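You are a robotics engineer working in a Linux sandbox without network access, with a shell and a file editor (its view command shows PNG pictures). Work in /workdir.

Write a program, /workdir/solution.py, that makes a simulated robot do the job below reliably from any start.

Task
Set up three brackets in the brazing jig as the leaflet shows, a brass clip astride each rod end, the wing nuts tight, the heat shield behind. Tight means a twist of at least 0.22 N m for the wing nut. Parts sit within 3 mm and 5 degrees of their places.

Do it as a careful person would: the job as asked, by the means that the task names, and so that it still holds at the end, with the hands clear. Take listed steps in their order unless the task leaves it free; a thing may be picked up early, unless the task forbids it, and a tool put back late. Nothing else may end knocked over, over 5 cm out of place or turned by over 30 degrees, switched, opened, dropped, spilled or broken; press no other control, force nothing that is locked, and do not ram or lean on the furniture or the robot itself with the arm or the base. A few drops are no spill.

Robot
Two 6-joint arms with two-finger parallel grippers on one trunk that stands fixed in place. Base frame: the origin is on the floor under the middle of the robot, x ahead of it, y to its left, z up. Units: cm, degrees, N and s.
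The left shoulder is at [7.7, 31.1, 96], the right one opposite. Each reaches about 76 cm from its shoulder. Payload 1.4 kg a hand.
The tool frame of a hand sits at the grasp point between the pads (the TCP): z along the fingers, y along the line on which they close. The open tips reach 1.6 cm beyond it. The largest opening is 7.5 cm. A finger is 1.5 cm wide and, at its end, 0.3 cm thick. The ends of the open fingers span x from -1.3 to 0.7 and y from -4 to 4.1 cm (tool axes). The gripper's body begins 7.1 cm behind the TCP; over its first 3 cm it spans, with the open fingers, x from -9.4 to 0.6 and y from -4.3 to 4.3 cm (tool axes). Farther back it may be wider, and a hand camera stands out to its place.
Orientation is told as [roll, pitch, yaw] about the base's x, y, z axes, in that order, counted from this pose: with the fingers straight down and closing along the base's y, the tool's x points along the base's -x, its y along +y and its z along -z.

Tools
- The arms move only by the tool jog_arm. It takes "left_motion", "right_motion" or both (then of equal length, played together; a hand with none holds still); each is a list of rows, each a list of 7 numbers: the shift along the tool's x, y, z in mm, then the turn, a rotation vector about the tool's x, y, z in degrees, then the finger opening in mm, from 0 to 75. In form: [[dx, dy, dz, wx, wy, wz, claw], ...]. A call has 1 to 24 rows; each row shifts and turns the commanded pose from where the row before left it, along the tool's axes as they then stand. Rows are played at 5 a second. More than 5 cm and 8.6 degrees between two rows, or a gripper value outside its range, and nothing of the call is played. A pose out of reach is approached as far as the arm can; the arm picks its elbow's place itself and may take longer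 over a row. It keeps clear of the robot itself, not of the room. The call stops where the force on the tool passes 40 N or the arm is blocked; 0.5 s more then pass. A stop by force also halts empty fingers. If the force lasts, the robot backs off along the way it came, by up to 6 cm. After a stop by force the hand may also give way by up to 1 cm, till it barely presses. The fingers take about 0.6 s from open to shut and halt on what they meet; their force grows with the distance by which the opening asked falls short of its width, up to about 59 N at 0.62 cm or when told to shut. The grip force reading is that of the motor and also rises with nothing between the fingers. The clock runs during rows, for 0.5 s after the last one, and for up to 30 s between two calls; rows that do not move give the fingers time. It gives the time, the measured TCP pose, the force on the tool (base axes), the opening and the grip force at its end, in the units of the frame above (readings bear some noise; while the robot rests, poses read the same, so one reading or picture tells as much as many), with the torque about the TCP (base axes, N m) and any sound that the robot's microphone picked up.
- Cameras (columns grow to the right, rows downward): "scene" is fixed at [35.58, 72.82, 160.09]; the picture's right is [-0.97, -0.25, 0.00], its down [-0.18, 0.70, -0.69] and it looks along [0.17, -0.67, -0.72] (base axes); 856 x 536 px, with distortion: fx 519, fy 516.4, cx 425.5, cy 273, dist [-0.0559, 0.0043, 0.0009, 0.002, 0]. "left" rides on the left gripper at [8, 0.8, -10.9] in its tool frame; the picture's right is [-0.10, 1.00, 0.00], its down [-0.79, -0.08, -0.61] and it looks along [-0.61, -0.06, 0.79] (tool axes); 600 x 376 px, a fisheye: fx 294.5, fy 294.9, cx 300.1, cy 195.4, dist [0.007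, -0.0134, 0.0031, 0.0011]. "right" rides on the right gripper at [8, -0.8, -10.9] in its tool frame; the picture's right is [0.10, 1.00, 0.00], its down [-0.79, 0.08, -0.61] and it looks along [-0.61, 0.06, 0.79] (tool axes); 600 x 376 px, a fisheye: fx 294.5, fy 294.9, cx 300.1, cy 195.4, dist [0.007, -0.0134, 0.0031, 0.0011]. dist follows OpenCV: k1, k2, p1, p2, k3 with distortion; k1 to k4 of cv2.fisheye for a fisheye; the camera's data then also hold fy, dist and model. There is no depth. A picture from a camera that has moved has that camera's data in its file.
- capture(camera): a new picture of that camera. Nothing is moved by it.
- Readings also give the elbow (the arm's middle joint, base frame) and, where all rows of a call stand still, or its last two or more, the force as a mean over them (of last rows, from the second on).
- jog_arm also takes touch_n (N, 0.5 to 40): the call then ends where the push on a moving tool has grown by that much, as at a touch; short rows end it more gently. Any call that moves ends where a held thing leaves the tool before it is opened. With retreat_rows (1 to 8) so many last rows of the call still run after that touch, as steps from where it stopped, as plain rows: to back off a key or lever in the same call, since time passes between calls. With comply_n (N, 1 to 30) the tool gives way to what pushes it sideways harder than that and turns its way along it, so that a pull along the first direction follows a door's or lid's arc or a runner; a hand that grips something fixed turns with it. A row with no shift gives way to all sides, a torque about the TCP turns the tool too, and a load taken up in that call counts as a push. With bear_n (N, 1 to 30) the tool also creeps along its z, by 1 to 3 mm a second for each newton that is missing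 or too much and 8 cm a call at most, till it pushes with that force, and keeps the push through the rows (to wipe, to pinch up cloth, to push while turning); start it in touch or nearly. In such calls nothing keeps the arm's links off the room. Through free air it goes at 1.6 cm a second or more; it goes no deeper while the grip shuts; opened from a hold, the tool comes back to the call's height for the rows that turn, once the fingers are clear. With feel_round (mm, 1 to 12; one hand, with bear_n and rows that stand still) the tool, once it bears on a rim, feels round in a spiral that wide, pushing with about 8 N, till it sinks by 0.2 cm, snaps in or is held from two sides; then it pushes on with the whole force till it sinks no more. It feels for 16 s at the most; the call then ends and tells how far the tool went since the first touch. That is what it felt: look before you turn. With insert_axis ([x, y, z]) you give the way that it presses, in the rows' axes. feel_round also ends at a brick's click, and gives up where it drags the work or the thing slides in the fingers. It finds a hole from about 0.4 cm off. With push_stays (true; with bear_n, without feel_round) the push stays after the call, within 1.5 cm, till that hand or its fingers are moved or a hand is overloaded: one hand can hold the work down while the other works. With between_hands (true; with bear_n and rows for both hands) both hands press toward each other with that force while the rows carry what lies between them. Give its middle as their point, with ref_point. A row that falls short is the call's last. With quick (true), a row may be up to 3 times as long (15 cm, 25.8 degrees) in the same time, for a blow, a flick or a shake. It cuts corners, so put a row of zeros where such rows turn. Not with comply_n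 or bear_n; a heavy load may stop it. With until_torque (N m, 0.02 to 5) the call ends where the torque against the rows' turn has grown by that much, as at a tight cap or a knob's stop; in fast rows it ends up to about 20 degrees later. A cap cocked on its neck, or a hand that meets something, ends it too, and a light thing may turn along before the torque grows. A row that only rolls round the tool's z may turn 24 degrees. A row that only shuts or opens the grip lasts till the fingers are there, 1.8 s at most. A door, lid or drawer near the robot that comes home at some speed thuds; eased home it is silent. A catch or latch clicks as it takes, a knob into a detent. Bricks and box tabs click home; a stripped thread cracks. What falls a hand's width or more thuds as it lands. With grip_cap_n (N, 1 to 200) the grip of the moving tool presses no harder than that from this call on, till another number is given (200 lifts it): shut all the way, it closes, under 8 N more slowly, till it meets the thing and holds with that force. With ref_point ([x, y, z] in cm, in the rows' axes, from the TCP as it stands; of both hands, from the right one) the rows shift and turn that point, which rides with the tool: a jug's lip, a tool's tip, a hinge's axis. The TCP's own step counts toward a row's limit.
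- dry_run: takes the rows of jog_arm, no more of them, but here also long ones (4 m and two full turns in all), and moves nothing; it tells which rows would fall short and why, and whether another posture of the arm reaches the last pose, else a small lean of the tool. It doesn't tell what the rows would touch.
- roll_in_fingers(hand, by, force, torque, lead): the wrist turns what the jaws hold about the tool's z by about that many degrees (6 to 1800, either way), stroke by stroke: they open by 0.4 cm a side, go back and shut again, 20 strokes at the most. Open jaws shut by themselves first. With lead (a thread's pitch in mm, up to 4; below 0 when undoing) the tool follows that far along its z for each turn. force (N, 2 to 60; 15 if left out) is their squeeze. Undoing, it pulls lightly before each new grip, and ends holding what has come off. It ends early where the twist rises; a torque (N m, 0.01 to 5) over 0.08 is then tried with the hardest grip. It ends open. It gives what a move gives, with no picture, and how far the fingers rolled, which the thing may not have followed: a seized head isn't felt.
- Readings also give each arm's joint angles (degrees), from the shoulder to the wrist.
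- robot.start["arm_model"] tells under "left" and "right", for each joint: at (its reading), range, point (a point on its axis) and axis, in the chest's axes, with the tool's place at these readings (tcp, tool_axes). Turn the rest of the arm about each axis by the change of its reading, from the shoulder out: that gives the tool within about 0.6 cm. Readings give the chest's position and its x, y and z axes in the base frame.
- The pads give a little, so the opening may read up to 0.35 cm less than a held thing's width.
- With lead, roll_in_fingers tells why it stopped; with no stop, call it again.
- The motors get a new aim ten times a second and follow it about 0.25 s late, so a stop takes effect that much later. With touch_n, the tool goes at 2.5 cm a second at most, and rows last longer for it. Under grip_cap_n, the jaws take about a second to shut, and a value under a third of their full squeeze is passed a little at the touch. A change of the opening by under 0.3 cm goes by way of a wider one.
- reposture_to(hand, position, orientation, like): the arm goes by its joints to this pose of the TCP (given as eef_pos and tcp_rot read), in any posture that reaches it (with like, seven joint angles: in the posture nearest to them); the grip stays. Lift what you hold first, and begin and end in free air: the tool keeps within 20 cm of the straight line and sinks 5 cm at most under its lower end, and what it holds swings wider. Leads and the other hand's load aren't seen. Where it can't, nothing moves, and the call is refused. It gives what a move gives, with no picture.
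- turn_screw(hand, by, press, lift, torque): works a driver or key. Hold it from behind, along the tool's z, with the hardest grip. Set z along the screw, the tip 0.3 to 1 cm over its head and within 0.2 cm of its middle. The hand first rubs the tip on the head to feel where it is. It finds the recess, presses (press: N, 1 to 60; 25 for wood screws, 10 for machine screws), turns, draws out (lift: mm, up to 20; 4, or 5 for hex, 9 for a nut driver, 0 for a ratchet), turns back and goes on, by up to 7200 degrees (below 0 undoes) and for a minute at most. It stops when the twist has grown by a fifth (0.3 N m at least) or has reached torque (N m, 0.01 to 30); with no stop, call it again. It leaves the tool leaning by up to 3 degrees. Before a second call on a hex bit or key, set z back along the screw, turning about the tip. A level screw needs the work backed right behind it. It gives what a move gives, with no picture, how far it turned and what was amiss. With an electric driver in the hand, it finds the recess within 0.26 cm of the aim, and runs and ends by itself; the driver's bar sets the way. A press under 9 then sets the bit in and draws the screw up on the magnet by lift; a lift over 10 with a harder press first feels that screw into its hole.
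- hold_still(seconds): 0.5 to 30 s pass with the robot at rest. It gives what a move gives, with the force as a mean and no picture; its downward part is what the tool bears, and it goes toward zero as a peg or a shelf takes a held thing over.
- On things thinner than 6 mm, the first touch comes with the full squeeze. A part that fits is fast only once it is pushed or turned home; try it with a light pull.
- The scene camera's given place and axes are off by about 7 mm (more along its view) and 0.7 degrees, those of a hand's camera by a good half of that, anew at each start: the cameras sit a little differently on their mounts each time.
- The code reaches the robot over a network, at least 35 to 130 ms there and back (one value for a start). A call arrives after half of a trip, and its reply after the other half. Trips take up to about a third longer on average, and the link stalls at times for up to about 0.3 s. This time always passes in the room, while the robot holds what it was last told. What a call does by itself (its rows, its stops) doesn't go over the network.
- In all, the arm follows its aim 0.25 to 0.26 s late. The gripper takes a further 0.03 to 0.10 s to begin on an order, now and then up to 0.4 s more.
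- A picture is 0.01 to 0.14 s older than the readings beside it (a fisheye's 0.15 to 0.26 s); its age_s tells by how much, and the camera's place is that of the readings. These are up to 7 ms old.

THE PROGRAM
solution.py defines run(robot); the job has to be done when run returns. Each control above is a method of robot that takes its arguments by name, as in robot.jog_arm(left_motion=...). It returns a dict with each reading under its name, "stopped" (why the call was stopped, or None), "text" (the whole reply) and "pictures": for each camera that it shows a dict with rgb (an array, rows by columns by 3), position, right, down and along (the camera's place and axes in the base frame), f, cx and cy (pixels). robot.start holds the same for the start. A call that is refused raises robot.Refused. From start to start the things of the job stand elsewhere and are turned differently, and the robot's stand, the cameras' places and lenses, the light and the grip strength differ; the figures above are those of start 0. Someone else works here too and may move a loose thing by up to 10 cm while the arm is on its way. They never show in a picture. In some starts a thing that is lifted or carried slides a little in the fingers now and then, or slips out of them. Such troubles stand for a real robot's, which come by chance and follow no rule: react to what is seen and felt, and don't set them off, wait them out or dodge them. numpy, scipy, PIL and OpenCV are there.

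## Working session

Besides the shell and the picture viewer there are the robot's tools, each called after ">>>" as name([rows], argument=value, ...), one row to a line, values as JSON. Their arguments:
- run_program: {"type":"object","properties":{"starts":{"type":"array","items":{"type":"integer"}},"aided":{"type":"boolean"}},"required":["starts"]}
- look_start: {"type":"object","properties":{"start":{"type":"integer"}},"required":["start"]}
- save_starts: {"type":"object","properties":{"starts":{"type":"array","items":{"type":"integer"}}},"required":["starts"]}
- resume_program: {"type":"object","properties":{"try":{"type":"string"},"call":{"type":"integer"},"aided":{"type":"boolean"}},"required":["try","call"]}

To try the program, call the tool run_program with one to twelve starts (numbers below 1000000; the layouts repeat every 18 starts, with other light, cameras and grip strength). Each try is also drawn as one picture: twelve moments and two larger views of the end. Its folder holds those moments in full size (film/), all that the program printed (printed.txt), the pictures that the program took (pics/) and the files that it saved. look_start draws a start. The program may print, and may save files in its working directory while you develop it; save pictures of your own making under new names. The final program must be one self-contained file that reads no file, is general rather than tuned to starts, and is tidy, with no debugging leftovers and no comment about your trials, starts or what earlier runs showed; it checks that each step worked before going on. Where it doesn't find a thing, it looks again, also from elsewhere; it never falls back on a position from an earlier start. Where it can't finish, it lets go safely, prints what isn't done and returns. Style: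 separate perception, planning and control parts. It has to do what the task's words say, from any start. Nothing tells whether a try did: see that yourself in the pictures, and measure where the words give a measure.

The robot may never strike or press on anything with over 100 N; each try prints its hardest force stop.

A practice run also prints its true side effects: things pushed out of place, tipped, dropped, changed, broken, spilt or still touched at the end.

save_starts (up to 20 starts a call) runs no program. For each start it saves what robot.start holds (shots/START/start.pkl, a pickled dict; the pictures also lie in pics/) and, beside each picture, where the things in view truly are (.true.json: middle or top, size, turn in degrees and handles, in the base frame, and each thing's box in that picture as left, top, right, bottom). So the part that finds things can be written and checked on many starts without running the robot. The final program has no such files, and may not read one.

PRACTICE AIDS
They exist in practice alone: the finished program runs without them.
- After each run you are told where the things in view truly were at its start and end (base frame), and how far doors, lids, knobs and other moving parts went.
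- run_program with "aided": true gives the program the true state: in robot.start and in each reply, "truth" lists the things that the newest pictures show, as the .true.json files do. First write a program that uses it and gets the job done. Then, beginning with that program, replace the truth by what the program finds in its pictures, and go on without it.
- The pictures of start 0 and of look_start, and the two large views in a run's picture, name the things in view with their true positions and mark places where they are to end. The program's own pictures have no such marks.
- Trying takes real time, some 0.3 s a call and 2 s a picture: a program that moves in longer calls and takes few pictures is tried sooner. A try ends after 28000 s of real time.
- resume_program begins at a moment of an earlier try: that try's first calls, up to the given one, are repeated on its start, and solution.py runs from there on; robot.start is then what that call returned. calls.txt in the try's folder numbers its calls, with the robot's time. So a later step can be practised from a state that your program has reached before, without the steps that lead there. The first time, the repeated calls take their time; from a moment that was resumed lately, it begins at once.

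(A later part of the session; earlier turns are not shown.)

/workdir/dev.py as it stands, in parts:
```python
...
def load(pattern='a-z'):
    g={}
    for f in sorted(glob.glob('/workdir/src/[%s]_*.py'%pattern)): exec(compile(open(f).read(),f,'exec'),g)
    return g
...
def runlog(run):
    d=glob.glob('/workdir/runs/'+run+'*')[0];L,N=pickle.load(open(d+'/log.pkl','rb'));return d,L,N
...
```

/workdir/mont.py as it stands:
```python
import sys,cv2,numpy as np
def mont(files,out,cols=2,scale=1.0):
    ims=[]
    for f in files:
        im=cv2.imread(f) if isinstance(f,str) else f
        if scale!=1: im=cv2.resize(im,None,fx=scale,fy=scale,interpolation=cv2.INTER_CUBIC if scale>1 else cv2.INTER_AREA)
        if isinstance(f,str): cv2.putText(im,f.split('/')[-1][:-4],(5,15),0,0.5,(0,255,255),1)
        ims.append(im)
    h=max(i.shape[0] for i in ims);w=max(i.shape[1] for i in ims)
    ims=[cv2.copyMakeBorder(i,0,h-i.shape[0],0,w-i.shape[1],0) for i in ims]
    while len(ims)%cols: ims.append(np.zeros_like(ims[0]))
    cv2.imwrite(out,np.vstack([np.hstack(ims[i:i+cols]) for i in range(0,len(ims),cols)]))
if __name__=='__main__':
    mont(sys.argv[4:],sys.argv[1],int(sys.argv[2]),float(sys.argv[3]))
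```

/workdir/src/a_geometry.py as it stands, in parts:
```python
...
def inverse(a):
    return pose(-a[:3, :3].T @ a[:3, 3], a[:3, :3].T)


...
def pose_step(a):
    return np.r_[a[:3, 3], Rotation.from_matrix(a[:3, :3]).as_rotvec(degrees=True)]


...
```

```bash
cd /workdir && cat src/g_control.py src/h_job.py
```

```text
# =============================================================================
# Control: moving an arm by its joints, and looking
# =============================================================================

class Trouble(Exception):
    """A step did not work, and the arm is free to try again."""


class Arm:
    """Drives one arm. Its aim is kept as joint angles, since friction makes each joint trail on its own.

    A joint rests short of its aim by its lag, so the aim is led in the sense in which the joint is to move.
    """

    LAG = np.array([0.06, 0.25, 0.12, 0.68, 0.58, 0.65])
    STIFFNESS = np.array([80.0, 80.0, 80.0, 10.0, 10.0, 10.0])
    PARKED = np.array([15.0, -25.0, 100.0, 75.0, 0.0, 0.0])
    FAST, BRISK, SLOW, GENTLE = 1.0, 0.5, 0.2, 0.07

    def __init__(self, robot, world, side):
        self.robot, self.world, self.side = robot, world, side
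        self.hand = world.hands[side]
        self.aim, self.claw, self.reply = None, 7.5, None
        self.lead = np.zeros(6)
        self.parked = False

    @property
    def readings(self):
        return self.hand.joints.readings

    @property
    def tool(self):
        return self.hand.tool.pose

    @property
    def held(self):
        return next((thing for thing in self.world.things if thing.parent is self.hand.tool), None)

    def give(self, joints, point, force):
        """How far the aim has to lie beyond some joint angles for a point of the tool frame to exert a force."""
        twists = joint_twists(joints)
        levers = np.degrees(twists[:3]) + np.cross(twists[3:].T, carry(tool_pose(joints), point)).T
        return np.degrees(force @ levers / 100 / self.STIFFNESS)

    def bearing(self, joints, force):
        """As give, for a force upward on the held part or else at the finger tips."""
        held = self.held
        return self.give(joints, carry(held.local, held.shape.middle) if held else PAD[0], force * Z)

    def call(self, name, **arguments):
        try:
            self.reply = getattr(self.robot, name)(**arguments)
        except self.robot.Refused as refusal:
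            raise Trouble(f"the {self.side} arm refused a move: {refusal}")
        for hand in self.world.hands.values():
            hand.take(self.reply)

    def stopped_by(self, words):
        return words in (self.reply["stopped"] or "")

    def check_grip(self):
        held = self.held
        if held and (self.hand.opening < self.claw + 0.08 or self.stopped_by("left the tool")):
            self.world.lose(held)
            raise Trouble(f"a {held.kind} slipped out of the fingers")

    def reposture(self, joints):
        """Go straight to some joint angles; this also tells what the aim is."""
        tool = tool_pose(joints)
        angles = Rotation.from_matrix(tool[:3, :3] @ DOWN.T).as_euler("xyz", degrees=True)
        self.call("reposture_to", hand=self.side, position=(tool[:3, 3] + SHOULDERS[self.side]).tolist(),
                  orientation=angles.tolist())
        self.aim = np.array(joints, float)

    def play(self, aims, claw=None, **options):
        """Play one row for each aim, or more if it is far. Tells whether all were played."""
        self.claw = self.claw if claw is None else float(np.clip(claw, 0, 7.5))
        self.parked = False
        tools, longest = [tool_pose(self.aim)], 2.9 if options.get("quick") else 0.97
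        for a, b in zip([self.aim, *aims], aims):
            pace = max(distance(tool_pose(a), tool_pose(b)) / 5.0, angle_between(tool_pose(a), tool_pose(b)) / 8.6)
            count = math.ceil(1.3 * pace / longest) if pace > longest else 1
            tools += [tool_pose(aim) for aim in np.linspace(a, b, count + 1)[1:]]
        rows = [[*(pose_step(inverse(a) @ b) * (10, 10, 10, 1, 1, 1)).tolist(), 10 * self.claw]
                for a, b in zip(tools, tools[1:])]
        for first in range(0, len(rows), 24):
            self.call("jog_arm", **{self.side + "_motion": rows[first:first + 24]}, **options)
            if self.reply["stopped"]:
                break
        self.aim = self.readings.copy() if self.reply["stopped"] else np.array(aims[-1], float)
        self.check_grip()
        return not self.reply["stopped"]

    def glide(self, legs, claw=None):
        """Pass through (readings, speed) legs, easing in and out."""
        aims, last, weight = [self.aim], self.readings, WEIGHTS[self.held.kind] if self.held else 0.0
        for goal, speed in legs:
            share = np.clip((goal - last) / 1.0, -1, 1)
            self.lead = share * self.LAG + (1 - np.abs(share)) * self.lead
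            tools = [tool_pose(last + (goal - last) * share) for share in np.linspace(0, 1, 7)]
            pace = max(max(distance(a, b) / 4.2, angle_between(a, b) / 7.4) for a, b in zip(tools, tools[1:]))
            count = max(1, math.ceil(6 * pace / speed))
            way = [last + (goal - last) * k / count for k in range(len(aims) > 1, count + 1)]
            aims += [joints + self.lead + self.bearing(joints, weight) for joints in way]
            last = goal
        ease = 4 if max(speed for _, speed in legs) > self.SLOW else 2
        aims = np.array([aims[0]] * (ease - 1) + aims + [aims[-1]] * (ease - 1))
        return self.play([aims[k:k + ease].mean(0) for k in range(1, len(aims) - ease + 1)], claw)

    def line(self, start, tool, speed):
        """Legs that take the tool straight from where some readings have it to a pose."""
        first = self.hand.tool_at(start)
        count = math.ceil(max(distance(first, tool) / 4.0, 1))
        return [(self.hand.readings_for(between(first, tool, (k + 1) / count))[0], speed) for k in range(count)]

    def reach(self, tool, speed=SLOW, claw=None):
        return self.glide(self.line(self.readings, tool, speed), claw)

    def rise(self, height, claw=None):
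        return self.reach(self.hand.tool_at(raised(self.hand, self.readings, self.tool[2, 3] + height)), claw=claw)

    def swing(self, tools, claw=None, press=0.0, **options):
        """Set the fingers, then pass through tool poses, one in each row, pressing down with some force."""
        way = [self.readings] + [self.hand.readings_for(tool)[0] for tool in tools]
        aims = [b + np.clip(b - a, -1, 1) * self.LAG + self.bearing(b, -press) for a, b in zip(way, way[1:])]
        return self.play([self.aim] * (claw is not None) + aims, claw, **options)

    def creep(self, shift):
        """Move the aim by a small step, whatever the tool touches."""
        first, count = self.hand.tool_at(self.aim), 1 + math.ceil(np.linalg.norm(shift) / 0.4)
        return self.play([self.hand.readings_for(shifted(first, shift * (k + 1) / count))[0] for k in range(count)])

    def relax(self):
        """Stop pressing."""
        return self.play([self.readings.copy()])

    def sink(self, miss, entry, tolerance, press=0.8):
        """Go down in steps till miss(), the way that is left to a goal, has no depth; tell how far the aim has run ahead.

        It goes on below the height entry over the goal only when it is in line to within a tolerance.
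        Where it is held up it presses by the joints, since a lower aim alone would also push outward.
        """
        pressed, blocked = 0.0, False
        for step in range(16):
            way = miss()
            height, aside = -way[2], np.linalg.norm(way[:2])
            room = height - entry
            if height < 0.06 or pressed > press:
                break
            if blocked:
                drop = 0.3
            elif room < -0.25:
                drop = min(height + 0.03, 0.7)
            elif aside < tolerance + 0.015 * step and room < 0.6:
                drop = min(height, max(room, 0) + 0.45)
            else:
                drop = np.clip(room - 0.25, 0.0, 0.8)
            if blocked:
                played = self.play([self.aim + self.bearing(self.readings, -0.5)] * 2)
            else:
                played = self.creep(np.r_[0.6 * way[:2], -drop])
            if not played:
                break
            sunk = height + miss()[2]
            pressed += drop - sunk
            blocked = drop > 0.25 and sunk < 0.45 * drop and height - sunk < entry + 0.3
            note("sink", -miss(), pressed)
        return pressed

    def drag(self, shift):
        """Move what the fingers hold along the table, with as much force as that takes."""
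        start, length, ahead = self.tool, np.linalg.norm(shift), unit(shift)
        gone, step, pull = 0.0, 1.0, 1.5
        for _ in range(25):
            goal = min(gone + step, length)
            joints = self.hand.readings_for(shifted(start, goal * ahead))[0]
            if not self.play(list(np.linspace(self.aim, joints + self.give(joints, PAD[0], pull * ahead), 5)[1:])):
                break
            before, gone = gone, (self.tool - start)[:3, 3] @ ahead
            step, pull = np.clip(1.0 + gone - before, 1.0, 3.0), pull + 1.1 * (goal - gone)
            note("drag", gone, pull, pose_step(inverse(start) @ self.tool))
            if gone > length - 0.4 or pull > 15:
                break
        self.relax()

    def travel(self, tool, claw=None):
        """Rise, swing over everything and come down to a pose."""
        hand, goal, held = self.hand, self.hand.readings_for(tool)[0], self.held
        points = np.r_[finger_points(hand.opening), finger_points(claw or hand.opening), BODY_POINTS]
        if held:
            points = np.r_[points, carry(held.local, held.shape.samples[0][::5])]
        for _ in range(2):
            first, last = route(hand, self.world.terrain(), self.readings, goal, points)
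            legs = self.line(self.readings, hand.tool_at(first), self.BRISK) + [(last, self.FAST)]
            if self.glide(legs + self.line(last, tool, self.BRISK), claw):
                if distance(self.tool, tool) > 2.5:
                    note("resync", pose_step(inverse(tool) @ self.tool))
                    self.reposture(goal)
                return
            self.rise(5.0)
        raise Trouble(f"the {self.side} arm is blocked")

    def park(self):
        """Go up and back, out of the other arm's way."""
        joints = self.PARKED * (1 if self.side == "left" else -1, 1, 1, 1, 1, 1)
        if not self.parked:
            if self.aim is not None:
                self.travel(self.hand.tool_at(joints))
            self.reposture(joints)
        self.parked = True

    def set_claw(self, claw):
        return self.play([self.aim] * 2, claw)

    def view(self):
        """Come to rest and take a picture."""
        self.call("hold_still", seconds=0.5)
        self.check_grip()
        return View(self.robot.capture(camera=self.side)["pictures"][self.side], self.hand)


# =============================================================================
# Control: finding, taking and placing parts
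# =============================================================================

class Scout:
    """Takes the hand cameras to where they see what is needed."""

    BOARDS = {"left": "sheet board", "right": "rod board"}
    STOCK = {"left": ("sheet", "clip", "shield"), "right": ("rod", "strap", "nut")}

    def __init__(self, world, arms):
        self.world, self.arms = world, arms

    def use(self, side):
        """One arm, with the other one parked."""
        for other, arm in self.arms.items():
            if other != side:
                arm.park()
        return self.arms[side]

    def look(self, arm):
        """A view from where an arm is, with the arm's errors corrected by it."""
        view = arm.view()
        self.world.follow_fingers(view)
        self.world.follow_fixtures(view)
        return view

    def look_at(self, side, spot, near, turn=0.0, level=84.0):
        arm = self.use(side)
        tool = viewpoint(arm.hand, self.world.terrain(), np.array(spot, float), near, turn, level)
        if tool is None:
            return None
        arm.travel(tool, 7.5)
        return self.look(arm)

    def find_fixture(self, side, kind, spot, height, ys, yaws):
        for turn, ahead, near in ((0, 0, 34), (20, 8, 38), (-20, -6, 30), (0, 4, 42)):
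            view = self.look_at(side, spot + ahead * X, near, turn, 93.0)
            if view and self.world.find_fixture(view, kind, height, (36, 72), ys, yaws):
                return
        raise Trouble(f"the {kind} was not found")

    def survey(self):
        """Find the jig, the boards and what lies on them; this also calibrates both arms."""
        world = self.world
        for arm in self.arms.values():
            arm.park()
        self.find_fixture("left", "jig", np.array([50.0, 0.0, JIG_TOP]), JIG_TOP, (-18, 18), [0])
        for side, sign in (("right", -1), ("left", 1)):
            self.look_at(side, world.jig.centre, 26, 0, 91.0)
            beside = world.jig.pose[:3, 3] + (-5, 34 * sign, BOARD - JIG_TOP)
            self.find_fixture(side, self.BOARDS[side], beside, BOARD, (beside[1] - 12, beside[1] + 12), [-4, 0, 4])
            board = world.all(self.BOARDS[side])[0]
            for ahead in (8, -1, -10):
                view = self.look_at(side, carry(board.pose, ahead * X), 20)
                if view:
                    world.follow_parts(view)
                    for kind in filter(self.missing, self.STOCK[side]):
                        world.discover(view, kind, carry(board.pose, ahead * X), (9, 12), [UPRIGHT])

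    def missing(self, kind):
        return KINDS[kind][0] > sum(thing.seat is not None or thing.merit > 0.58 for thing in self.world.all(kind))

    def spots(self, kind):
        """Where to look for a part that has not been seen, the likelier places first, each with a turn of the hand."""
        side = "left" if kind in self.STOCK["left"] else "right"
        sign, jig = 1 if side == "left" else -1, self.world.jig.pose[:3, 3]
        on_board = [carry(self.world.all(self.BOARDS[side])[0].pose, ahead * X) for ahead in (-7, 7)]
        round_it = [jig + (x, sign * y, 0) for x, y in ((-10, 46), (-16, 8), (17, 22), (4, 48), (0, 0), (-16, -10), (-6, -34))]
        spots = round_it[:4] + on_board + round_it[4:] if kind == "strap" else on_board + round_it
        return [(spot, turn) for turn in (0, 30) for spot in spots]

    def search(self, kind, spots):
        """Look at spots in turn till a part of a kind shows. Gives what was found."""
        world = self.world
        for spot, turn in spots:
            side = "left" if spot[1] > world.jig.centre[1] else "right"
            spot = np.r_[spot[:2], world.terrain().at(spot)]
            view = self.look_at(side, spot, 22, turn, 86.0)
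            if view:
                world.follow_parts(view)
                for attitudes in [UPRIGHT], KINDS[kind][2][1:]:
                    found = world.discover(view, kind, spot, (24, 24) if kind == "strap" else (12, 12), attitudes)
                    if found:
                        return found
        return []

    def search_near(self, thing):
        """Look for a part round the place where it was lost."""
        aside = ((0, 0, 0), (-6, 0, 30), (0, 8, -30), (0, -8, 30), (6, 0, -30))
        return self.search(thing.kind, [(thing.centre + (x, y, 0), turn) for x, y, turn in aside])

    def sits(self, arm, thing, seat):
        """Whether a part is seen on a seat, from where an arm is or else from a better place."""
        if self.world.sits(self.look(arm), thing, seat):
            return True
        view = self.look_at(arm.side, thing.centre, 14, 20)
        return view is not None and self.world.sits(view, thing, seat)


class Handler:
    """Takes a part and puts it down."""

    HOVER = 2.5
    SQUEEZE = 0.4
    SLIDE = spread_of((0.4, 0.02, 0.4), (1.5, 8.0, 1.5))
    # How far above its place a part first meets the jig.
    ENTRY = {"sheet": 1.0, "rod": 1.1, "clip": 0.6, "strap": 2.15, "nut": 0.48}
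    # Where to aim, try by try: toward the wrist, since a part that is pressed skids away from it, and sideways.
    AIMS = ((0.06, 0), (0.03, 0), (0.2, 0), (-0.12, 0), (0.05, 0.17), (0.05, -0.17))

    def __init__(self, world, scout):
        self.world, self.scout = world, scout

    def approach(self, thing, leg):
        """Bring the open fingers round a part."""
        world, arm = self.world, self.scout.use(leg.side)
        planned, grasp = thing.pose, inverse(thing.pose) @ leg.tool
        arm.travel(shifted(leg.tool, self.HOVER * Z), leg.opening)
        for height, shift in ((1.1, 0.8), (0.0, 1.0)):
            if not world.reconsider(self.scout.look(arm), thing):
                raise Trouble(f"a {thing.kind} is not where it was seen")
            if distance(thing.pose @ grasp, planned @ grasp) > shift or angle_between(thing.pose, planned) > 10 * shift:
                raise Trouble(f"a {thing.kind} lies otherwise than it seemed")
            if height:
                arm.reach(shifted(thing.pose @ grasp, height * Z))
        if arm.sink(lambda: carry(thing.pose @ grasp, PAD[0]) - carry(arm.tool, PAD[0]), 0.15, 0.15, 0.4) > 0.3:
            arm.relax()
        return arm

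    def pick(self, thing, leg):
        world, arm, kind, width = self.world, self.approach(thing, leg), thing.kind, leg.grasp.width
        arm.set_claw({"clip": 0.6, "shield": 0.5}.get(kind, width - self.SQUEEZE))
        opening = arm.hand.opening
        note("grip", kind, width, opening, arm.reply[arm.side + "_grip_force"], pose_step(inverse(thing.pose @ leg.grasp.tool) @ arm.tool))
        if opening < arm.claw + 0.12:
            arm.set_claw(leg.opening)
            arm.rise(self.HOVER)
            raise Trouble(f"the fingers missed a {kind}")
        crosswise = kind == "clip" and tilt_of(thing.pose) < 15 and (opening > 1.035) != (width > 1.1)
        world.take_hold(arm.hand, thing, leg.grasp.tool if opening < width + 0.07 or crosswise else None)
        if crosswise:
            thing.turn_axes(flat_pose(0, 0, 0, 90))
        arm.rise(self.HOVER + (kind == "shield"))
        self.check_hold(arm, thing)
        return arm

    def check_hold(self, arm, thing):
        """Look where a held part is now; it may have slid in the fingers."""
        view = self.scout.look(arm)
        thing.loosen(spread_of((0.03, 0.01, 0.03), (0.1, 0.7, 0.1)), arm.tool)
        if thing.kind == "shield":
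            fit = self.world.follow(view, thing, 0.6)
        else:
            fit = self.world.follow_widely(view, thing, self.SLIDE, arm.tool)
        note("held", thing.kind, fit and fit.merit, pose_step(thing.local))

    def insert(self, arm, thing, local, entry, aims, enough=0.25):
        """Bring a held part down to a pose of the jig's frame and leave it pressed there."""
        jig = self.world.jig

        def tool_for(height):
            return shifted(jig.pose @ local, height * Z + aside) @ inverse(thing.local)

        def miss():
            way = (jig.pose @ local - thing.pose)[:3, 3]
            return way + aside * np.clip(-way[2] / min(entry, 0.6), 0, 1)

        aside = np.zeros(3)
        arm.travel(tool_for(entry + 2.2))
        self.check_hold(arm, thing)
        for inward, sideways in aims:
            wristward = unit((arm.hand.base.pose - arm.tool)[:3, 3] * (1, 1, 0))
            aside = inward * wristward + sideways * np.cross(Z, wristward)
            for _ in range(3):
                if arm.hand.readings_for(tool_for(0))[1] < -1:
                    raise Trouble(f"the {thing.kind} has shifted too far in the fingers")
                arm.reach(tool_for(entry + 0.7))
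                self.check_hold(arm, thing)
                note("miss", -miss(), pose_step(inverse(jig.pose @ local) @ thing.pose)[3:])
                if np.linalg.norm(miss()[:2]) < 0.5 and angle_between(thing.pose, jig.pose @ local) < 2.5:
                    break
            arm.sink(miss, entry, 0.1)
            self.check_hold(arm, thing)
            note("down", pose_step(inverse(jig.pose @ local) @ thing.pose))
            if -miss()[2] < enough:
                return
            arm.reach(tool_for(entry + 1.5))
            thing.loosen(0.1 * self.SLIDE, arm.tool)
            self.check_hold(arm, thing)
        raise Trouble(f"a {thing.kind} would not go in")

    def release(self, arm, thing):
        if np.abs(arm.aim - arm.readings).max() > 1.0:
            arm.relax()
        self.world.let_go(thing, self.world.jig)
        arm.set_claw(opening_for(arm.hand.opening + 0.1))
        arm.rise(self.HOVER)

    def put_down(self, arm, thing, goal):
        """Put a held part on a level spot, or on a seat where it is not to stay."""
        local = inverse(self.world.jig.pose) @ goal
        on_seat = any(distance(local, seat) < 0.3 for seat in seats(thing.kind))
        entry = self.ENTRY.get(thing.kind, 2.0) if on_seat or thing.kind == "shield" else 0.1
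        try:
            self.insert(arm, thing, local, entry, self.AIMS if on_seat else self.AIMS[:1])
        except Trouble:
            if not arm.held:
                raise
            arm.sink(lambda: (goal - thing.pose)[:3, 3], entry, 1.0, 0.4)
        self.release(arm, thing)
        self.world.reconsider(self.scout.look(arm), thing)

    def start_thread(self, arm, nut):
        """Twist a held nut onto its stud, as far as the arm can follow."""
        foot, tools = nut.pose[:3, 3], []
        upright = pose(foot, rot(Z, yaw_of(nut.pose))) @ inverse(nut.local)
        for angle in range(7, 120, 7):
            tools.append(turned(upright, rot(Z, -angle), foot))
        free = np.isfinite(tool_costs(arm.hand, self.world.terrain(), np.array(tools), *np.full((2, len(tools)), arm.hand.opening + 1.2)))
        note("twist", 7 * np.r_[free, False].argmin())
        arm.swing(tools[:max(np.r_[free, False].argmin(), 8)], press=0.6, until_torque=0.4)

    def move(self, thing, leg, index):
        """Take a part and put it on a seat, or down on the way there."""
        world, kind, origin = self.world, thing.kind, thing.pose
        arm, place = self.pick(thing, leg), landing(kind, index)
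        onward = Carrier(world, thing).best(world.jig.pose @ place)
        try:
            if onward is None:
                raise Trouble(f"a {kind} is held awkwardly")
            if distance(onward.goal, world.jig.pose @ place) > 0.1:
                return self.put_down(arm, thing, onward.goal)
            self.insert(arm, thing, inverse(world.jig.pose) @ onward.goal, self.ENTRY[kind], self.AIMS)
        except Trouble:
            if arm.held:
                self.put_down(arm, thing, origin)
            raise
        if kind == "nut":
            self.start_thread(arm, thing)
        self.release(arm, thing)
        if not self.scout.sits(arm, thing, place):
            raise Trouble(f"a {kind} does not sit right")
        thing.seat = index
```

```bash
cd /workdir && cat src/i_job.py; cat notes.py ov.py sim0.py; ls runs | tail -8; nproc; free -g
```

```text
# =============================================================================
# Control: the wing nuts, the heat shield and the whole job
# =============================================================================

class Tightener:
    """Runs a wing nut down stroke by stroke, with the hand swinging round the stud."""

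    TORQUE = 0.45
    LIFT = 2.0

    def __init__(self, world, scout):
        self.world, self.scout = world, scout

    def gauge(self, arm, nut, seat, expected):
        """How high a nut is seen over its seat; None if it is not seen on its stud."""
        jig = self.world.jig
        poses = [jig.pose @ seat @ flat_pose(0, 0, expected, yaw) for yaw in range(0, 180, 15)]
        if self.world.choose(self.scout.look(arm), nut, poses, spread_of(*PLAY["nut"]), spread_of(0.1, 4.0)) is None:
            return None
        note("nut", pose_step(inverse(jig.pose @ seat) @ nut.pose), tilt_of(nut.pose))
        return (inverse(jig.pose @ seat) @ nut.pose)[2, 3]

    def tighten(self, nut):
        world, seat, height = self.world, seats("nut")[nut.seat], THREAD
        sweep = best_sweep(world, nut, carry(world.jig.pose @ seat, np.zeros(3)))
        if sweep is None:
            raise Trouble("a nut is out of reach")
        arm = self.scout.use(sweep.side)

        def grip(azimuth, lift=0.0):
            return nut_grip(carry(world.jig.pose @ seat, (max(height, 0) + lift) * Z), azimuth, sweep.tilt)

        def way_to(azimuth, step, lift=0.0):
            now = yaw_of(arm.tool @ pose(turn=DOWN))
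            return [grip(angle, lift) for angle in np.linspace(now, azimuth, 2 + int(abs(now - azimuth) / step))]

        def twist(step, claw=None, **options):
            arm.swing(way_to(sweep.last, step)[1:], claw, until_torque=self.TORQUE, **options)
            note("stroke", arm.hand.opening, yaw_of(arm.tool @ pose(turn=DOWN)), arm.reply[arm.side + "_moment"][2])
            return arm.stopped_by("torque grew")

        arm.travel(grip(sweep.first, self.LIFT), NUT_OPENING)
        firm, doubts = False, 0
        for stroke in range(45):
            if firm or stroke % 4 == 0:
                seen = self.gauge(arm, nut, seat, max(height, 0))
                if firm and seen is not None and seen < 0.15:
                    return
                height, doubts = height if seen is None else seen, doubts + (firm or seen is None)
                if doubts > 3:
                    break
            arm.reach(grip(sweep.first))
            firm = twist(12, 0.0, quick=True) and twist(5)
            height -= 0.05
            arm.relax() if firm else None
            arm.set_claw(NUT_OPENING)
            back = way_to(sweep.first, 18, self.LIFT)
            arm.swing([between(arm.tool, back[0], 0.5), back[0], *back, back[-1]], quick=True)
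        raise Trouble("a nut would not run down tight")


class Shielder:
    """Brings the heat shield within reach, by drawing its board near, and stands it in the forks."""

    def __init__(self, world, scout, handler):
        self.world, self.scout, self.handler = world, scout, handler

    def shift_board(self, goal):
        """Take the sheet board by a free pedestal and slide it till its middle is at a goal."""
        world, board = self.world, self.world.all("sheet board")[0]
        for _ in range(3):
            shift = (goal - board.pose[:3, 3]) * (1, 1, 0)
            grip = board_grip(world, board, shift) if np.linalg.norm(shift) > 1.2 else None
            if grip is None:
                break
            arm = self.scout.use("left")
            arm.travel(shifted(board.pose @ grip, Handler.HOVER * Z), HANDLE_OPENING)
            self.scout.look(arm)
            arm.reach(shifted(board.pose @ grip, 0.1 * Z))
            arm.set_claw(1.9)
            note("handle", arm.hand.opening)
            if 2.1 < arm.hand.opening < 2.8:
                start = arm.tool
                arm.drag(shift)
                world.slide(board, arm.tool @ inverse(start), start)
            arm.set_claw(HANDLE_OPENING)
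            arm.rise(Handler.HOVER)
            self.scout.look_at("left", board.centre, 28)
            note("board", board.pose[:3, 3], yaw_of(board.pose))
        return np.linalg.norm((goal - board.pose[:3, 3])[:2]) < 2.0

    def right(self, arm, shield, plan):
        """Push a shield that leans in the forks upright with the near finger, so that it drops in."""
        jig = self.world.jig
        first, start = arm.tool, near_tip(arm.tool, 1.3)
        self.world.let_go(shield, jig)
        for share, opening in ((0.3, 2.3), (0.65, 2.8), (1.0, RIGHTING_OPENING)):
            last = jig.pose @ righting_tool(plan.grip, plan.last_lean, opening)
            tool = between(first, last, share)
            tip = start + share * (near_tip(last, opening) - start)
            arm.reach(shifted(tool, tip - near_tip(tool, opening)), 1.5 * Arm.GENTLE, opening)
            note("right", carry(inverse(jig.pose), near_tip(arm.tool, opening)))
        for _ in range(3):
            short = near_tip(last, opening) - near_tip(arm.tool, opening)
            if short[0] > 0.1:
                arm.creep(short)
        arm.reach(shifted(arm.tool, 3.5 * unit(Z - arm.tool[:3, 2])))
        shield.restart(jig.pose @ seats("shield")[0], spread_of(*PLAY["shield"]))

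    def set_up(self, shield):
        world, handler = self.world, self.handler
        for turn in (-15, 15):
            view = self.scout.look_at("left", shield.centre, 24, turn)
            fit = view and world.follow_widely(view, shield, spread_of((0.2, 1.0, 0.1), 2.0))
            note("shield seen", fit and fit.merit, pose_step(shield.local))
        plan, origin = plan_shield(world, shield), shield.pose
        if plan is None:
            raise Trouble("the shield is out of reach")
        note("shield", plan.side, plan.grip[:3, 3], plan[2:])
        tool = leaned(shield.pose, plan.first_lean, SHIELD_TOP - 1) @ plan.grip
        arm = handler.pick(shield, Leg(plan.side, Grasp(plan.grip, 1.2, 0.0), tool, 3.0, None, 0.0))
        rest = in_forks(plan.lean)
        try:
            entry = 2.74 + 0.6 * math.sin(math.radians(plan.lean)) - rest[2, 3]
            handler.insert(arm, shield, rest, entry, handler.AIMS, 0.6 if plan.lean > 5 else 0.25)
        except Trouble:
            if arm.held:
                handler.put_down(arm, shield, origin)
            raise
        if plan.lean > 5:
            self.right(arm, shield, plan)
        else:
            handler.release(arm, shield)
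        if not self.scout.sits(arm, shield, seats("shield")[0]):
            raise Trouble("the shield does not sit right")
        shield.seat = 0


class Job:
    """The steps of the leaflet."""

    def __init__(self, robot):
        self.world = World(robot.start)
        self.arms = {side: Arm(robot, self.world, side) for side in SHOULDERS}
        self.scout = Scout(self.world, self.arms)
        self.handler = Handler(self.world, self.scout)
        self.tightener = Tightener(self.world, self.scout)
        self.shielder = Shielder(self.world, self.scout, self.handler)
        self.board_home = None
        self.undone = {}

    def next_move(self, kind, index):
        """A loose part and the first leg of its way to a seat. What lies on the jig goes first."""
        world, spots, hopeless = self.world, iter(self.scout.spots(kind)), []
        while True:
            for thing in sorted(world.loose(kind), key=lambda thing: (thing.centre[2] < JIG_TOP, thing.failures // 2,
                                                                      thing.merit < 0.58, thing.centre[0])):
                leg = None if thing in hopeless else Carrier(world, thing).best(world.jig.pose @ landing(kind, index))
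                if leg is not None:
                    return thing, leg
                hopeless.append(thing)
            if not self.scout.search(kind, spots):
                raise Trouble(f"a {kind} lies out of reach" if hopeless else f"no further {kind} was found")

    def fill(self, kind, index):
        """Bring a part to one seat."""
        save(self)
        for _ in range(10):
            thing, leg = self.next_move(kind, index)
            note("leg", kind, index, leg.side, leg.cost, thing.centre, 180 - tilt_of(leg.tool), leg.grasp.width)
            try:
                self.handler.move(thing, leg, index)
            except Trouble as trouble:
                note("trouble", str(trouble))
                thing.failures += 1
            if thing.seat is not None:
                return thing
            if thing not in self.world.things:
                self.scout.search_near(thing)
        raise Trouble(f"a {kind} would not sit")

    def draw_board(self):
        board = self.world.all("sheet board")[0]
        self.board_home = board.pose[:3, 3].copy()
        self.shielder.shift_board(self.board_home + board_shift(self.world, board))

    def step(self, kind):
        """One step of the leaflet, at each station where the steps before it were done."""
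        for index, seat in enumerate(seats(kind)):
            station = station_of(seat)
            if station in self.undone or any(thing.seat == index for thing in self.world.all(kind)):
                continue
            try:
                thing = self.fill(kind, index)
                if kind == "nut":
                    save(self)
                    self.tightener.tighten(thing)
                if self.board_home is None:
                    self.draw_board()
            except Trouble as trouble:
                self.undone[station] = f"from its {kind} on: {trouble}"

    def inspect(self, *kinds):
        """Look over the stations again; gives the parts that are no longer seen on their seats."""
        world, amiss = self.world, []
        for station, y in STATION_NAMES.items():
            doubted = [thing for thing in world.all(*kinds)
                       if thing.seat is not None and station_of(seats(thing.kind)[thing.seat]) == station]
            for turn in (0, 25):
                view = doubted and self.scout.look_at("left" if y > -1 else "right", carry(world.jig.pose, (-3, y, 1)), 16, turn)
                if view:
                    doubted = [thing for thing in doubted if not world.sits(view, thing, seats(thing.kind)[thing.seat])]
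            amiss += doubted
        note("amiss", [thing.kind for thing in amiss])
        return amiss

    def mend_clips(self):
        for _ in range(2):
            amiss = self.inspect("clip")
            if not amiss:
                return
            for clip in amiss:
                clip.seat = None
            self.step("clip")

    def do(self):
        self.scout.survey()
        for kind in ("sheet", "rod", "clip"):
            self.step(kind)
        self.mend_clips()
        for kind in ("strap", "nut"):
            self.step(kind)
        self.mend_clips()
        save(self)
        try:
            self.shielder.set_up(self.world.all("shield")[0])
        except Trouble as trouble:
            self.undone["the heat shield"] = str(trouble)
        save(self)
        for thing in self.inspect("sheet", "rod", "clip", "strap"):
            self.undone.setdefault(station_of(seats(thing.kind)[thing.seat]), f"its {thing.kind} seems out of place")

    def tidy(self):
        """Put the board back and take the hands away."""
        if self.board_home is not None and not self.shielder.shift_board(self.board_home):
            self.undone["the sheet board"] = "it is not back in its place"
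        for arm in self.arms.values():
            arm.park()


def run(robot):
    job = Job(robot)
    for part in (job.do, job.tidy):
        try:
            part()
        except Trouble as trouble:
            job.undone["the job" if part == job.do else "tidying up"] = str(trouble)
    for what, why in job.undone.items():
        print(f"Not done: {what}, {why}.")
    if not job.undone:
        print("The three brackets are set up, the nuts are tight and the shield stands behind them.")
from dev import *
import re
d,L,N=runlog(sys.argv[1]);pat=sys.argv[2] if len(sys.argv)>2 else '.';lo,hi=(map(int,sys.argv[3:5])) if len(sys.argv)>4 else (0,1e9)
def f(x):
    if isinstance(x,np.ndarray): return '['+' '.join('%.2f'%v for v in x.ravel())+']'
    return '%.2f'%x if isinstance(x,(float,np.floating)) else str(x)
rows=[(i,' '.join(map(f,a))) for i,a in N]+[(i,'STOP '+str(l[2]['stopped'])) for i,l in enumerate(L) if l[2].get('stopped')]
for i,s in sorted(rows,key=lambda r:r[0]):
    if re.search(pat,s) and lo<=i<=hi: print(i,re.sub(r'(?<![0-9])0\.','.',s).replace('-.00','0').replace(' .00',' 0'),end=' | ')
print()
"ov.py RUN calls [halfspan] [nolines]: pictures with the belief after them drawn in"
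from dev import *
import os
globals().update(load('a-e'))
d,L,N=runlog(sys.argv[1]);r=int(sys.argv[3]) if len(sys.argv)>3 else 130
S=pickle.load(open(d+'/snaps.pkl','rb')) if os.path.exists(d+'/snaps.pkl') and len(sys.argv)<5 else {}
caps=[i for i,l in enumerate(L) if l[0]=='capture'];calls=[int(x) for x in sys.argv[2].split(',')] if sys.argv[2][0]!='-' else caps[int(sys.argv[2]):]
fs=sorted(glob.glob(d+'/pics/*.png'),key=lambda x:int(x.split('/')[-1].split('_')[0]));fs=fs[len(fs)-len(caps):];ims=[]
Wd=600 if len(calls)<5 else 420
for c in calls:
    i=max(k for k in caps if k<=c);cam=L[i][1]['camera'];p=dict(L[i][2]['pictures'][cam]);p['rgb']=cv2.imread(fs[caps.index(i)])[...,::-1].copy();P=Picture(p);O=[]
    if i in S:
        side,C,T,w,th=S[i];*f,palm=hand_bodies(T,w);O=[Outline(P,C,[(SHAPES[k],q) for k,q in th]+f,[palm])]
    h=min(int(r*.7),188);cy=max(170,h) if h<188 else 188
    im=draw(P,O,Wd/(2*r),(300-r,cy-h,300+r,cy+h));cv2.putText(im,str(i),(5,20),0,.7,(0,255,255),2);ims.append(im)
mont(ims,'v/a.png',2 if len(ims) in(2,4) else min(3,len(ims)))
from dev import *
globals().update(load('a-f'))
JIG=pickle.load(open('jigs.pkl','rb'));JIG[6]=np.array([55,5.5,81.2])
K={'sheet offcut':'sheet','brass clip':'clip','heat shield':'shield','bent rod':'rod','clamp strap':'strap'}
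def world(n):
    st,tr=shot(n);W=World(st);S=spread_of(.01,.01)
    W.add('jig',pose(JIG[n]),S)
    sh=[x for x in tr if x['name']=='heat shield'][0];B=flat_pose(*sh['centre'][:2],BOARD,sh['yaw']+90)@pose((-13,0,0));W.add('sheet board',B,S)
    rods=[x for x in tr if x['name']=='bent rod'];R=flat_pose(*rods[1]['centre'][:2],BOARD,rods[1]['yaw']+92)@pose((-7.4,0,0));W.add('rod board',R,S)
    for t in tr:
        k=K.get(t['name'])
        if k in(None,'clip'): continue
        p=flat_pose(*t['centre'][:2],t['foot_top_z'][0],t['yaw']+90)
        if k=='strap' and t['tilt']:
            if t['tilt']==90: p=p@pose((-.69,0,1),rot(Y,90))
            else: p=W.terrain().rest(SHAPES[k],shifted(p,Z))
        W.add(k,p,S)
    for x in(-11,-3.5,4):
        for y in(-4.2,-9): W.add('clip',B@flat_pose(x,y,0,x*.9+7),S)
    for y,a in((7.5,0),(0,20),(-7.5,40)): W.add('nut',R@flat_pose(-12.5,y,0,a+90),S)
    return W
if __name__=='__main__':
  for n in map(int,sys.argv[1:]):
    W=world(n);t0=time.time();out=[]
    for kind in('sheet','rod','clip','strap','nut'):
        txt=kind+':'
        for i,seat in enumerate(seats(kind)):
            seat=W.jig.pose@seat
            free=[t for t in W.all(kind) if t.seat is None]
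            if not free: break
            for th in sorted(free,key=lambda t:t.centre[0]):
              s=''
              for k in range(4):
                c=Carrier(W,th);leg=c.plan(seat,False)
                if leg is None or leg.cost>12: leg=c.plan(seat,True)
                if leg is None: s+='X';break
                g=inverse(th.pose)@leg.tool;skew=angle_between(g,leg.grasp.tool)
                s+='%s%.0f'%(leg.side[0],180-tilt_of(leg.tool))+('s%.0f'%skew if skew>1 else '')+('/%.0f'%leg.cost if k==0 else '')
                th.local=leg.goal
                if distance(leg.goal,seat)<.1: th.seat=i;break
              txt+=' '+s
              if th.seat is not None: break
        out.append(txt)
    print(n,JIG[n][:2],' | '.join(out),'%.0fs'%(time.time()-t0),flush=True)
024_start8
025_start10
026_start16
027_start10
028_start10
028_start8
029_start101
029_start120
2
               total        used        free      shared  buff/cache   available
Mem:               3           0           3           0           0           3
Swap:              0           0           0
```

```bash
cd /workdir && cat dev.py && python3 notes.py 029_start101 'shield|right|held shield|miss|down|sink|choose|sits' 860 960 && python3 notes.py 029_start120 'shield|right|held shield|miss|down|sink|choose|sits' 1130 1200 && python3 ov.py 029_start101 917,920 300
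```

```text
import glob,pickle,sys,time,json
def load(pattern='a-z'):
    g={}
    for f in sorted(glob.glob('/workdir/src/[%s]_*.py'%pattern)): exec(compile(open(f).read(),f,'exec'),g)
    return g
import numpy as np,cv2
np.set_printoptions(precision=2,suppress=True,linewidth=200)
from mont import mont
def draw(pic,outlines,scale=3,crop=None,gain=1.15,measure=0):
    im=np.clip(pic.rgb[...,::-1]*gain,0,255).astype(np.uint8)
    x0,y0,x1,y1=[int(v) for v in crop] if crop is not None else (0,0,im.shape[1],im.shape[0])
    im=cv2.warpAffine(im,np.float32([[scale,0,-x0*scale],[0,scale,-y0*scale]]),(int((x1-x0)*scale),int((y1-y0)*scale)),flags=cv2.INTER_CUBIC)
    for k,o in enumerate(outlines):
        if not len(o.points): continue
        s=o.support()
        for p,w in zip(o.pixels,s):
            q=(p-[x0,y0])*scale
            cv2.circle(im,(int(q[0]*16),int(q[1]*16)),16 if scale>=2 else 10,(0,255,0) if w>.4 else (255,0,255),-1,cv2.LINE_AA,4)
    return np.rot90(im,2).copy() if pic.fisheye else im
def shot(s):
    return pickle.load(open(f'/workdir/shots/{s}/start.pkl','rb')),json.load(open(glob.glob(f'/workdir/shots/{s}/pics/*scene*.true.json')[0]))['things']

def runlog(run):
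    d=glob.glob('/workdir/runs/'+run+'*')[0];L,N=pickle.load(open(d+'/log.pkl','rb'));return d,L,N
def pic_of(d,L,i,cam):
    p=dict(L[i][2]['pictures'][cam]);n=sum(1 for l in L[:i] if cam in (l[2].get('pictures') or {}))
    f=sorted(glob.glob(d+'/pics/*_%s.png'%cam),key=lambda x:int(x.split('/')[-1].split('_')[0]))
    n+=len(f)-sum(1 for l in L if cam in (l[2].get('pictures') or {}))
    p['rgb']=cv2.imread(f[n])[...,::-1].copy();return p
def start_of(d,L):
    st=dict(L[0][2]);st['pictures']={k:dict(v,rgb=np.zeros((376,600,3),np.uint8)) for k,v in (st.get('pictures') or {}).items()};return st
def scatter(x,y,c=None,title='',xl=None,yl=None,W=300,H=260):
    x,y=np.asarray(x,float),np.asarray(y,float);xl=xl or np.percentile(x,[.5,99.5]);yl=yl or np.percentile(y,[1,99])
    im=np.full((H,W,3),255,np.uint8);P=lambda a,b:(int(15+(a-xl[0])/(xl[1]-xl[0])*(W-30)),int(H-20-(b-yl[0])/(yl[1]-yl[0])*(H-45)))
    cv2.line(im,P(xl[0],0),P(xl[1],0),(190,)*3);cv2.line(im,P(0,yl[0]),P(0,yl[1]),(190,)*3)
    c=np.zeros(len(x)) if c is None else np.asarray(c,float);col=cv2.applyColorMap((np.clip(c,0,1)*255).astype(np.uint8)[None],cv2.COLORMAP_JET)[0]
    for a,b,k in zip(x,y,col): cv2.circle(im,P(a,b),2,k.tolist(),-1)
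    cv2.putText(im,'%s y %.2f..%.2f'%(title,*yl),(3,14),0,.42,(0,0,0));cv2.putText(im,'x %.1f..%.1f'%tuple(xl),(3,H-4),0,.42,(0,0,0));return im
861 down [-.08 -.02 -.03 .31 .47 -.05] | 865 choose clip 0 .66 .82 | 868 choose clip 0 .67 .68 | 868 sits clip [-.11 -.02 -.01 .05 -.02 -.15] | 873 shield seen .86 [13.15 -.02 .01 0 .17 0] | 876 shield seen .89 [13.19 -.01 .02 .01 .06 -.02] | 876 shield left [.00 -.35 7.55] (4, 28, 36) | 883 sink [.04 .03 .56] -.11 | 884 sink [.23 .02 .19] .08 | 885 sink [-.07 -.10 -.18] -.29 | 886 grip shield 1.20 1.15 39.90 [.07 .30 .25 3.87 -.05 .61] | 889 held shield .94 [-2.35 .04 6.96 -119.62 119.26 -15.97] | 893 held shield .93 [-2.26 .05 6.97 -119.99 119.73 -15.37] | 896 held shield .91 [-2.19 .04 6.99 -120.27 120.12 -14.73] | 896 miss [.43 -.37 3.15] [-1.21 -1.25 .63] | 899 held shield .95 [-2.08 .03 7.03 -120.76 120.57 -13.81] | 899 miss [.16 -.14 2.53] [-.86 -.41 .34] | 900 sink [-.23 .10 1.31] -.42 | 901 sink [-.14 .06 1.42] -.32 | 902 sink [.18 -.12 1.57] -.17 | 903 sink [.09 -.04 1.42] -.22 | 904 sink [.18 .03 .70] -.30 | 905 sink [.20 .01 .37] .07 | 906 sink [.18 -.05 .29] .39 | 907 sink [.16 .03 .19] .59 | 908 sink [.15 .05 .10] .80 | 909 sink [.11 0 .04] 1.04 | 911 held shield .91 [-2.08 .02 7.03 -120.82 120.45 -13.74] | 911 down [.15 .04 .04 -.56 -1.17 -.17] | 912 right [6.73 -.03 6.27] | 913 right [7.51 .04 5.92] | 914 right [8.50 .08 5.80] | 917 choose shield 0 .23 .91 | 920 choose shield 0 .26 .66 | 923 choose rod 0 .71 .74 | 923 sits rod [.03 .03 .01 0 -.10 -.89] | 923 choose sheet 0 .89 .92 | 923 sits sheet [.01 -.04 0 0 -.04 .07] | 926 choose strap 0 .81 .84 | 926 sits strap [0 .01 -.01 0 .07 .85] | 926 choose sheet 0 .80 .92 | 926 choose clip 0 .61 .67 | 926 sits clip [.19 .01 0 -.08 -.02 -.02] | 926 choose clip 0 .62 .64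 | 926 sits clip [-.16 -.01 0 .07 .02 -.22] | 926 choose rod 0 .69 .83 | 929 choose sheet 0 .77 .92 | 929 choose rod 0 .60 .65 | 929 sits rod [.02 .01 0 -.01 -.06 -.10] | 934 choose sheet 0 .96 .98 | 934 sits sheet [.02 -.01 0 -.03 .03 .26] | 934 amiss ['sheet'] | 
1130 sink [.03 -.07 .91] .06 | 1131 sink [-.11 .01 .07] -.02 | 1132 sink [-.02 .02 .02] .03 | 1134 down [-.02 0 .06 -.01 .17 -.44] | 1138 choose clip 0 .71 .77 | 1138 sits clip [.04 .01 0 -.01 -.10 .25] | 1141 shield seen .88 [13.15 .01 .01 -.01 .16 .07] | 1144 shield seen .91 [13.19 .01 .01 .01 .08 .06] | 1144 shield left [.00 -.35 7.55] (4, 26, 34) | 1151 sink [-.08 .02 .52] .12 | 1152 sink [-.03 .06 .10] .22 | 1153 sink [.02 -.02 .10] .32 | 1154 sink [.26 -.01 .23] .55 | 1156 grip shield 1.20 1.17 42.40 [.05 .30 -.02 3.89 .26 1.06] | 1159 held shield .95 [-2.41 -.07 7.25 -119.04 118.56 -15.65] | 1163 held shield .93 [-2.46 -.06 7.31 -118.78 118.53 -15.97] | 1166 held shield .91 [-2.49 -.07 7.35 -118.68 118.55 -16.07] | 1166 miss [.03 -.18 2.15] [-.67 .17 .43] | 1167 sink [.01 -.09 1.61] .11 | 1168 sink [.19 -.08 .96] .26 | 1169 sink [.37 -.14 .57] .58 | 1170 sink [.37 -.16 .49] 1.10 | 1172 held shield .90 [-2.51 -.06 7.38 -118.59 118.52 -16.19] | 1172 down [.45 -.13 .23 -1.48 -1.56 1.00] | 1173 right [6.63 -.05 6.71] | 1174 right [7.58 0 6.30] | 1175 right [8.59 .08 5.92] | 1178 choose shield 0 .28 .94 | 1181 choose shield 0 .27 .95 | 1184 choose rod 0 .73 .70 | 1184 sits rod [-.02 .09 0 -.01 -.07 .12] | 1184 choose sheet 0 .90 .91 | 1184 sits sheet [-.01 .02 0 -.02 -.03 .97] | 1184 choose clip 0 .66 .68 | 1184 sits clip [.01 0 0 .04 -.09 .42] | 1184 choose clip 0 .66 .69 | 1184 sits clip [.01 -.02 0 -.02 0 -.42] | 1184 choose strap 0 .83 .84 | 1184 sits strap [.04 -.02 .01 -.01 -.08 .78] | 1187 choose rod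 0 .72 .79 | 1187 choose clip 0 .59 .68 | 1187 choose sheet 0 .92 .94 | 1187 sits sheet [-.01 .02 0 0 -.02 .35] | 1187 choose clip 0 .60 .62 | 1187 sits clip [.14 .04 -.01 -.11 -.02 -.19] | 1187 choose strap 0 .83 .86 | 1187 sits strap [-.01 -.05 -.01 .02 -.07 .47] | 1190 choose rod 0 .64 .55 | 1190 sits rod [.01 .03 0 -.01 -.05 -.34] | 1190 choose clip 0 .77 .76 | 1190 sits clip [.04 .01 0 -.02 -.13 .36] | 1195 choose sheet 0 .97 .98 | 1195 sits sheet [.02 .02 0 -.02 0 .48] | 1195 choose rod 0 .66 .67 | 1195 sits rod [-.02 -.01 .01 .04 .02 .25] | 1195 amiss [] | 
```

View /workdir/v/a.png

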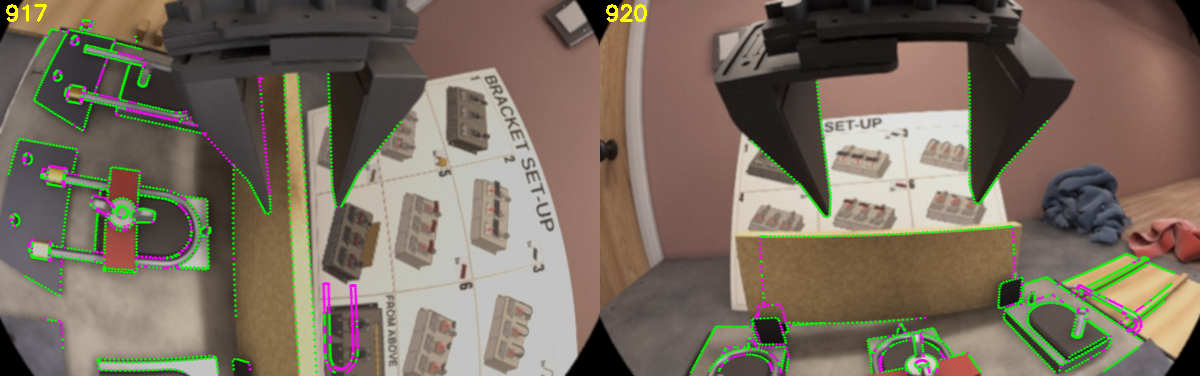

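```bash
cd /workdir && cat > /tmp/s.py <<'E'
from dev import *
globals().update(load('a-e'))
for run,calls in(('029_start101',(911,917,920,923,926)),('029_start120',(1172,1178,1181,1184))):
    d,L,N=runlog(run);S=pickle.load(open(d+'/snaps.pkl','rb'))
    for c in calls:
        th=S[c][4];j=[p for k,p in th if k=='jig'][0];s=[p for k,p in th if k=='shield'][0]
        print(run,c,pose_step(inverse(j)@s))
E
PYTHONPATH=. python3 /tmp/s.py; ls runs/029_start101; grep -i shield runs/029_start1*/*.txt | cut -c1-300 | head
```

```text
calls.txt
film
film.png
log.pkl
pics
printed.txt
snaps.pkl
solution.py
states.pkl
runs/029_start101/printed.txt:Not done: the heat shield, the shield does not sit right.
runs/029_start120/printed.txt:Not done: the heat shield, the shield does not sit right.Traceback (most recent call last):
  File "/tmp/s.py", line 1, in <module>
    from dev import *
  File "/workdir/dev.py", line 6, in <module>
    import numpy as np,cv2
ModuleNotFoundError: No module named 'cv2'
```

```bash
cd /workdir && cp /tmp/s.py s.py && python3 s.py
```

```text
029_start101 911 [  9.29   0.04   1.9   -0.5  -29.17  -0.31]
029_start101 917 [9.24 0.   0.62 6.05 0.05 0.25]
029_start101 920 [10.06 -0.17 -0.02  4.52 17.54 -2.58]
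029_start101 923 [10.06 -0.18 -0.02  4.52 17.54 -2.58]
029_start101 926 [10.06 -0.18 -0.02  4.52 17.54 -2.58]
029_start120 1172 [  9.47  -0.13   2.15  -1.68 -27.56   0.65]
029_start120 1178 [ 9.25  0.04  0.75 -5.34  0.36  0.01]
029_start120 1181 [ 9.18 -0.24  0.98 -5.23 -0.88 -0.4 ]
029_start120 1184 [ 9.18 -0.24  0.98 -5.23 -0.87 -0.4 ]
```

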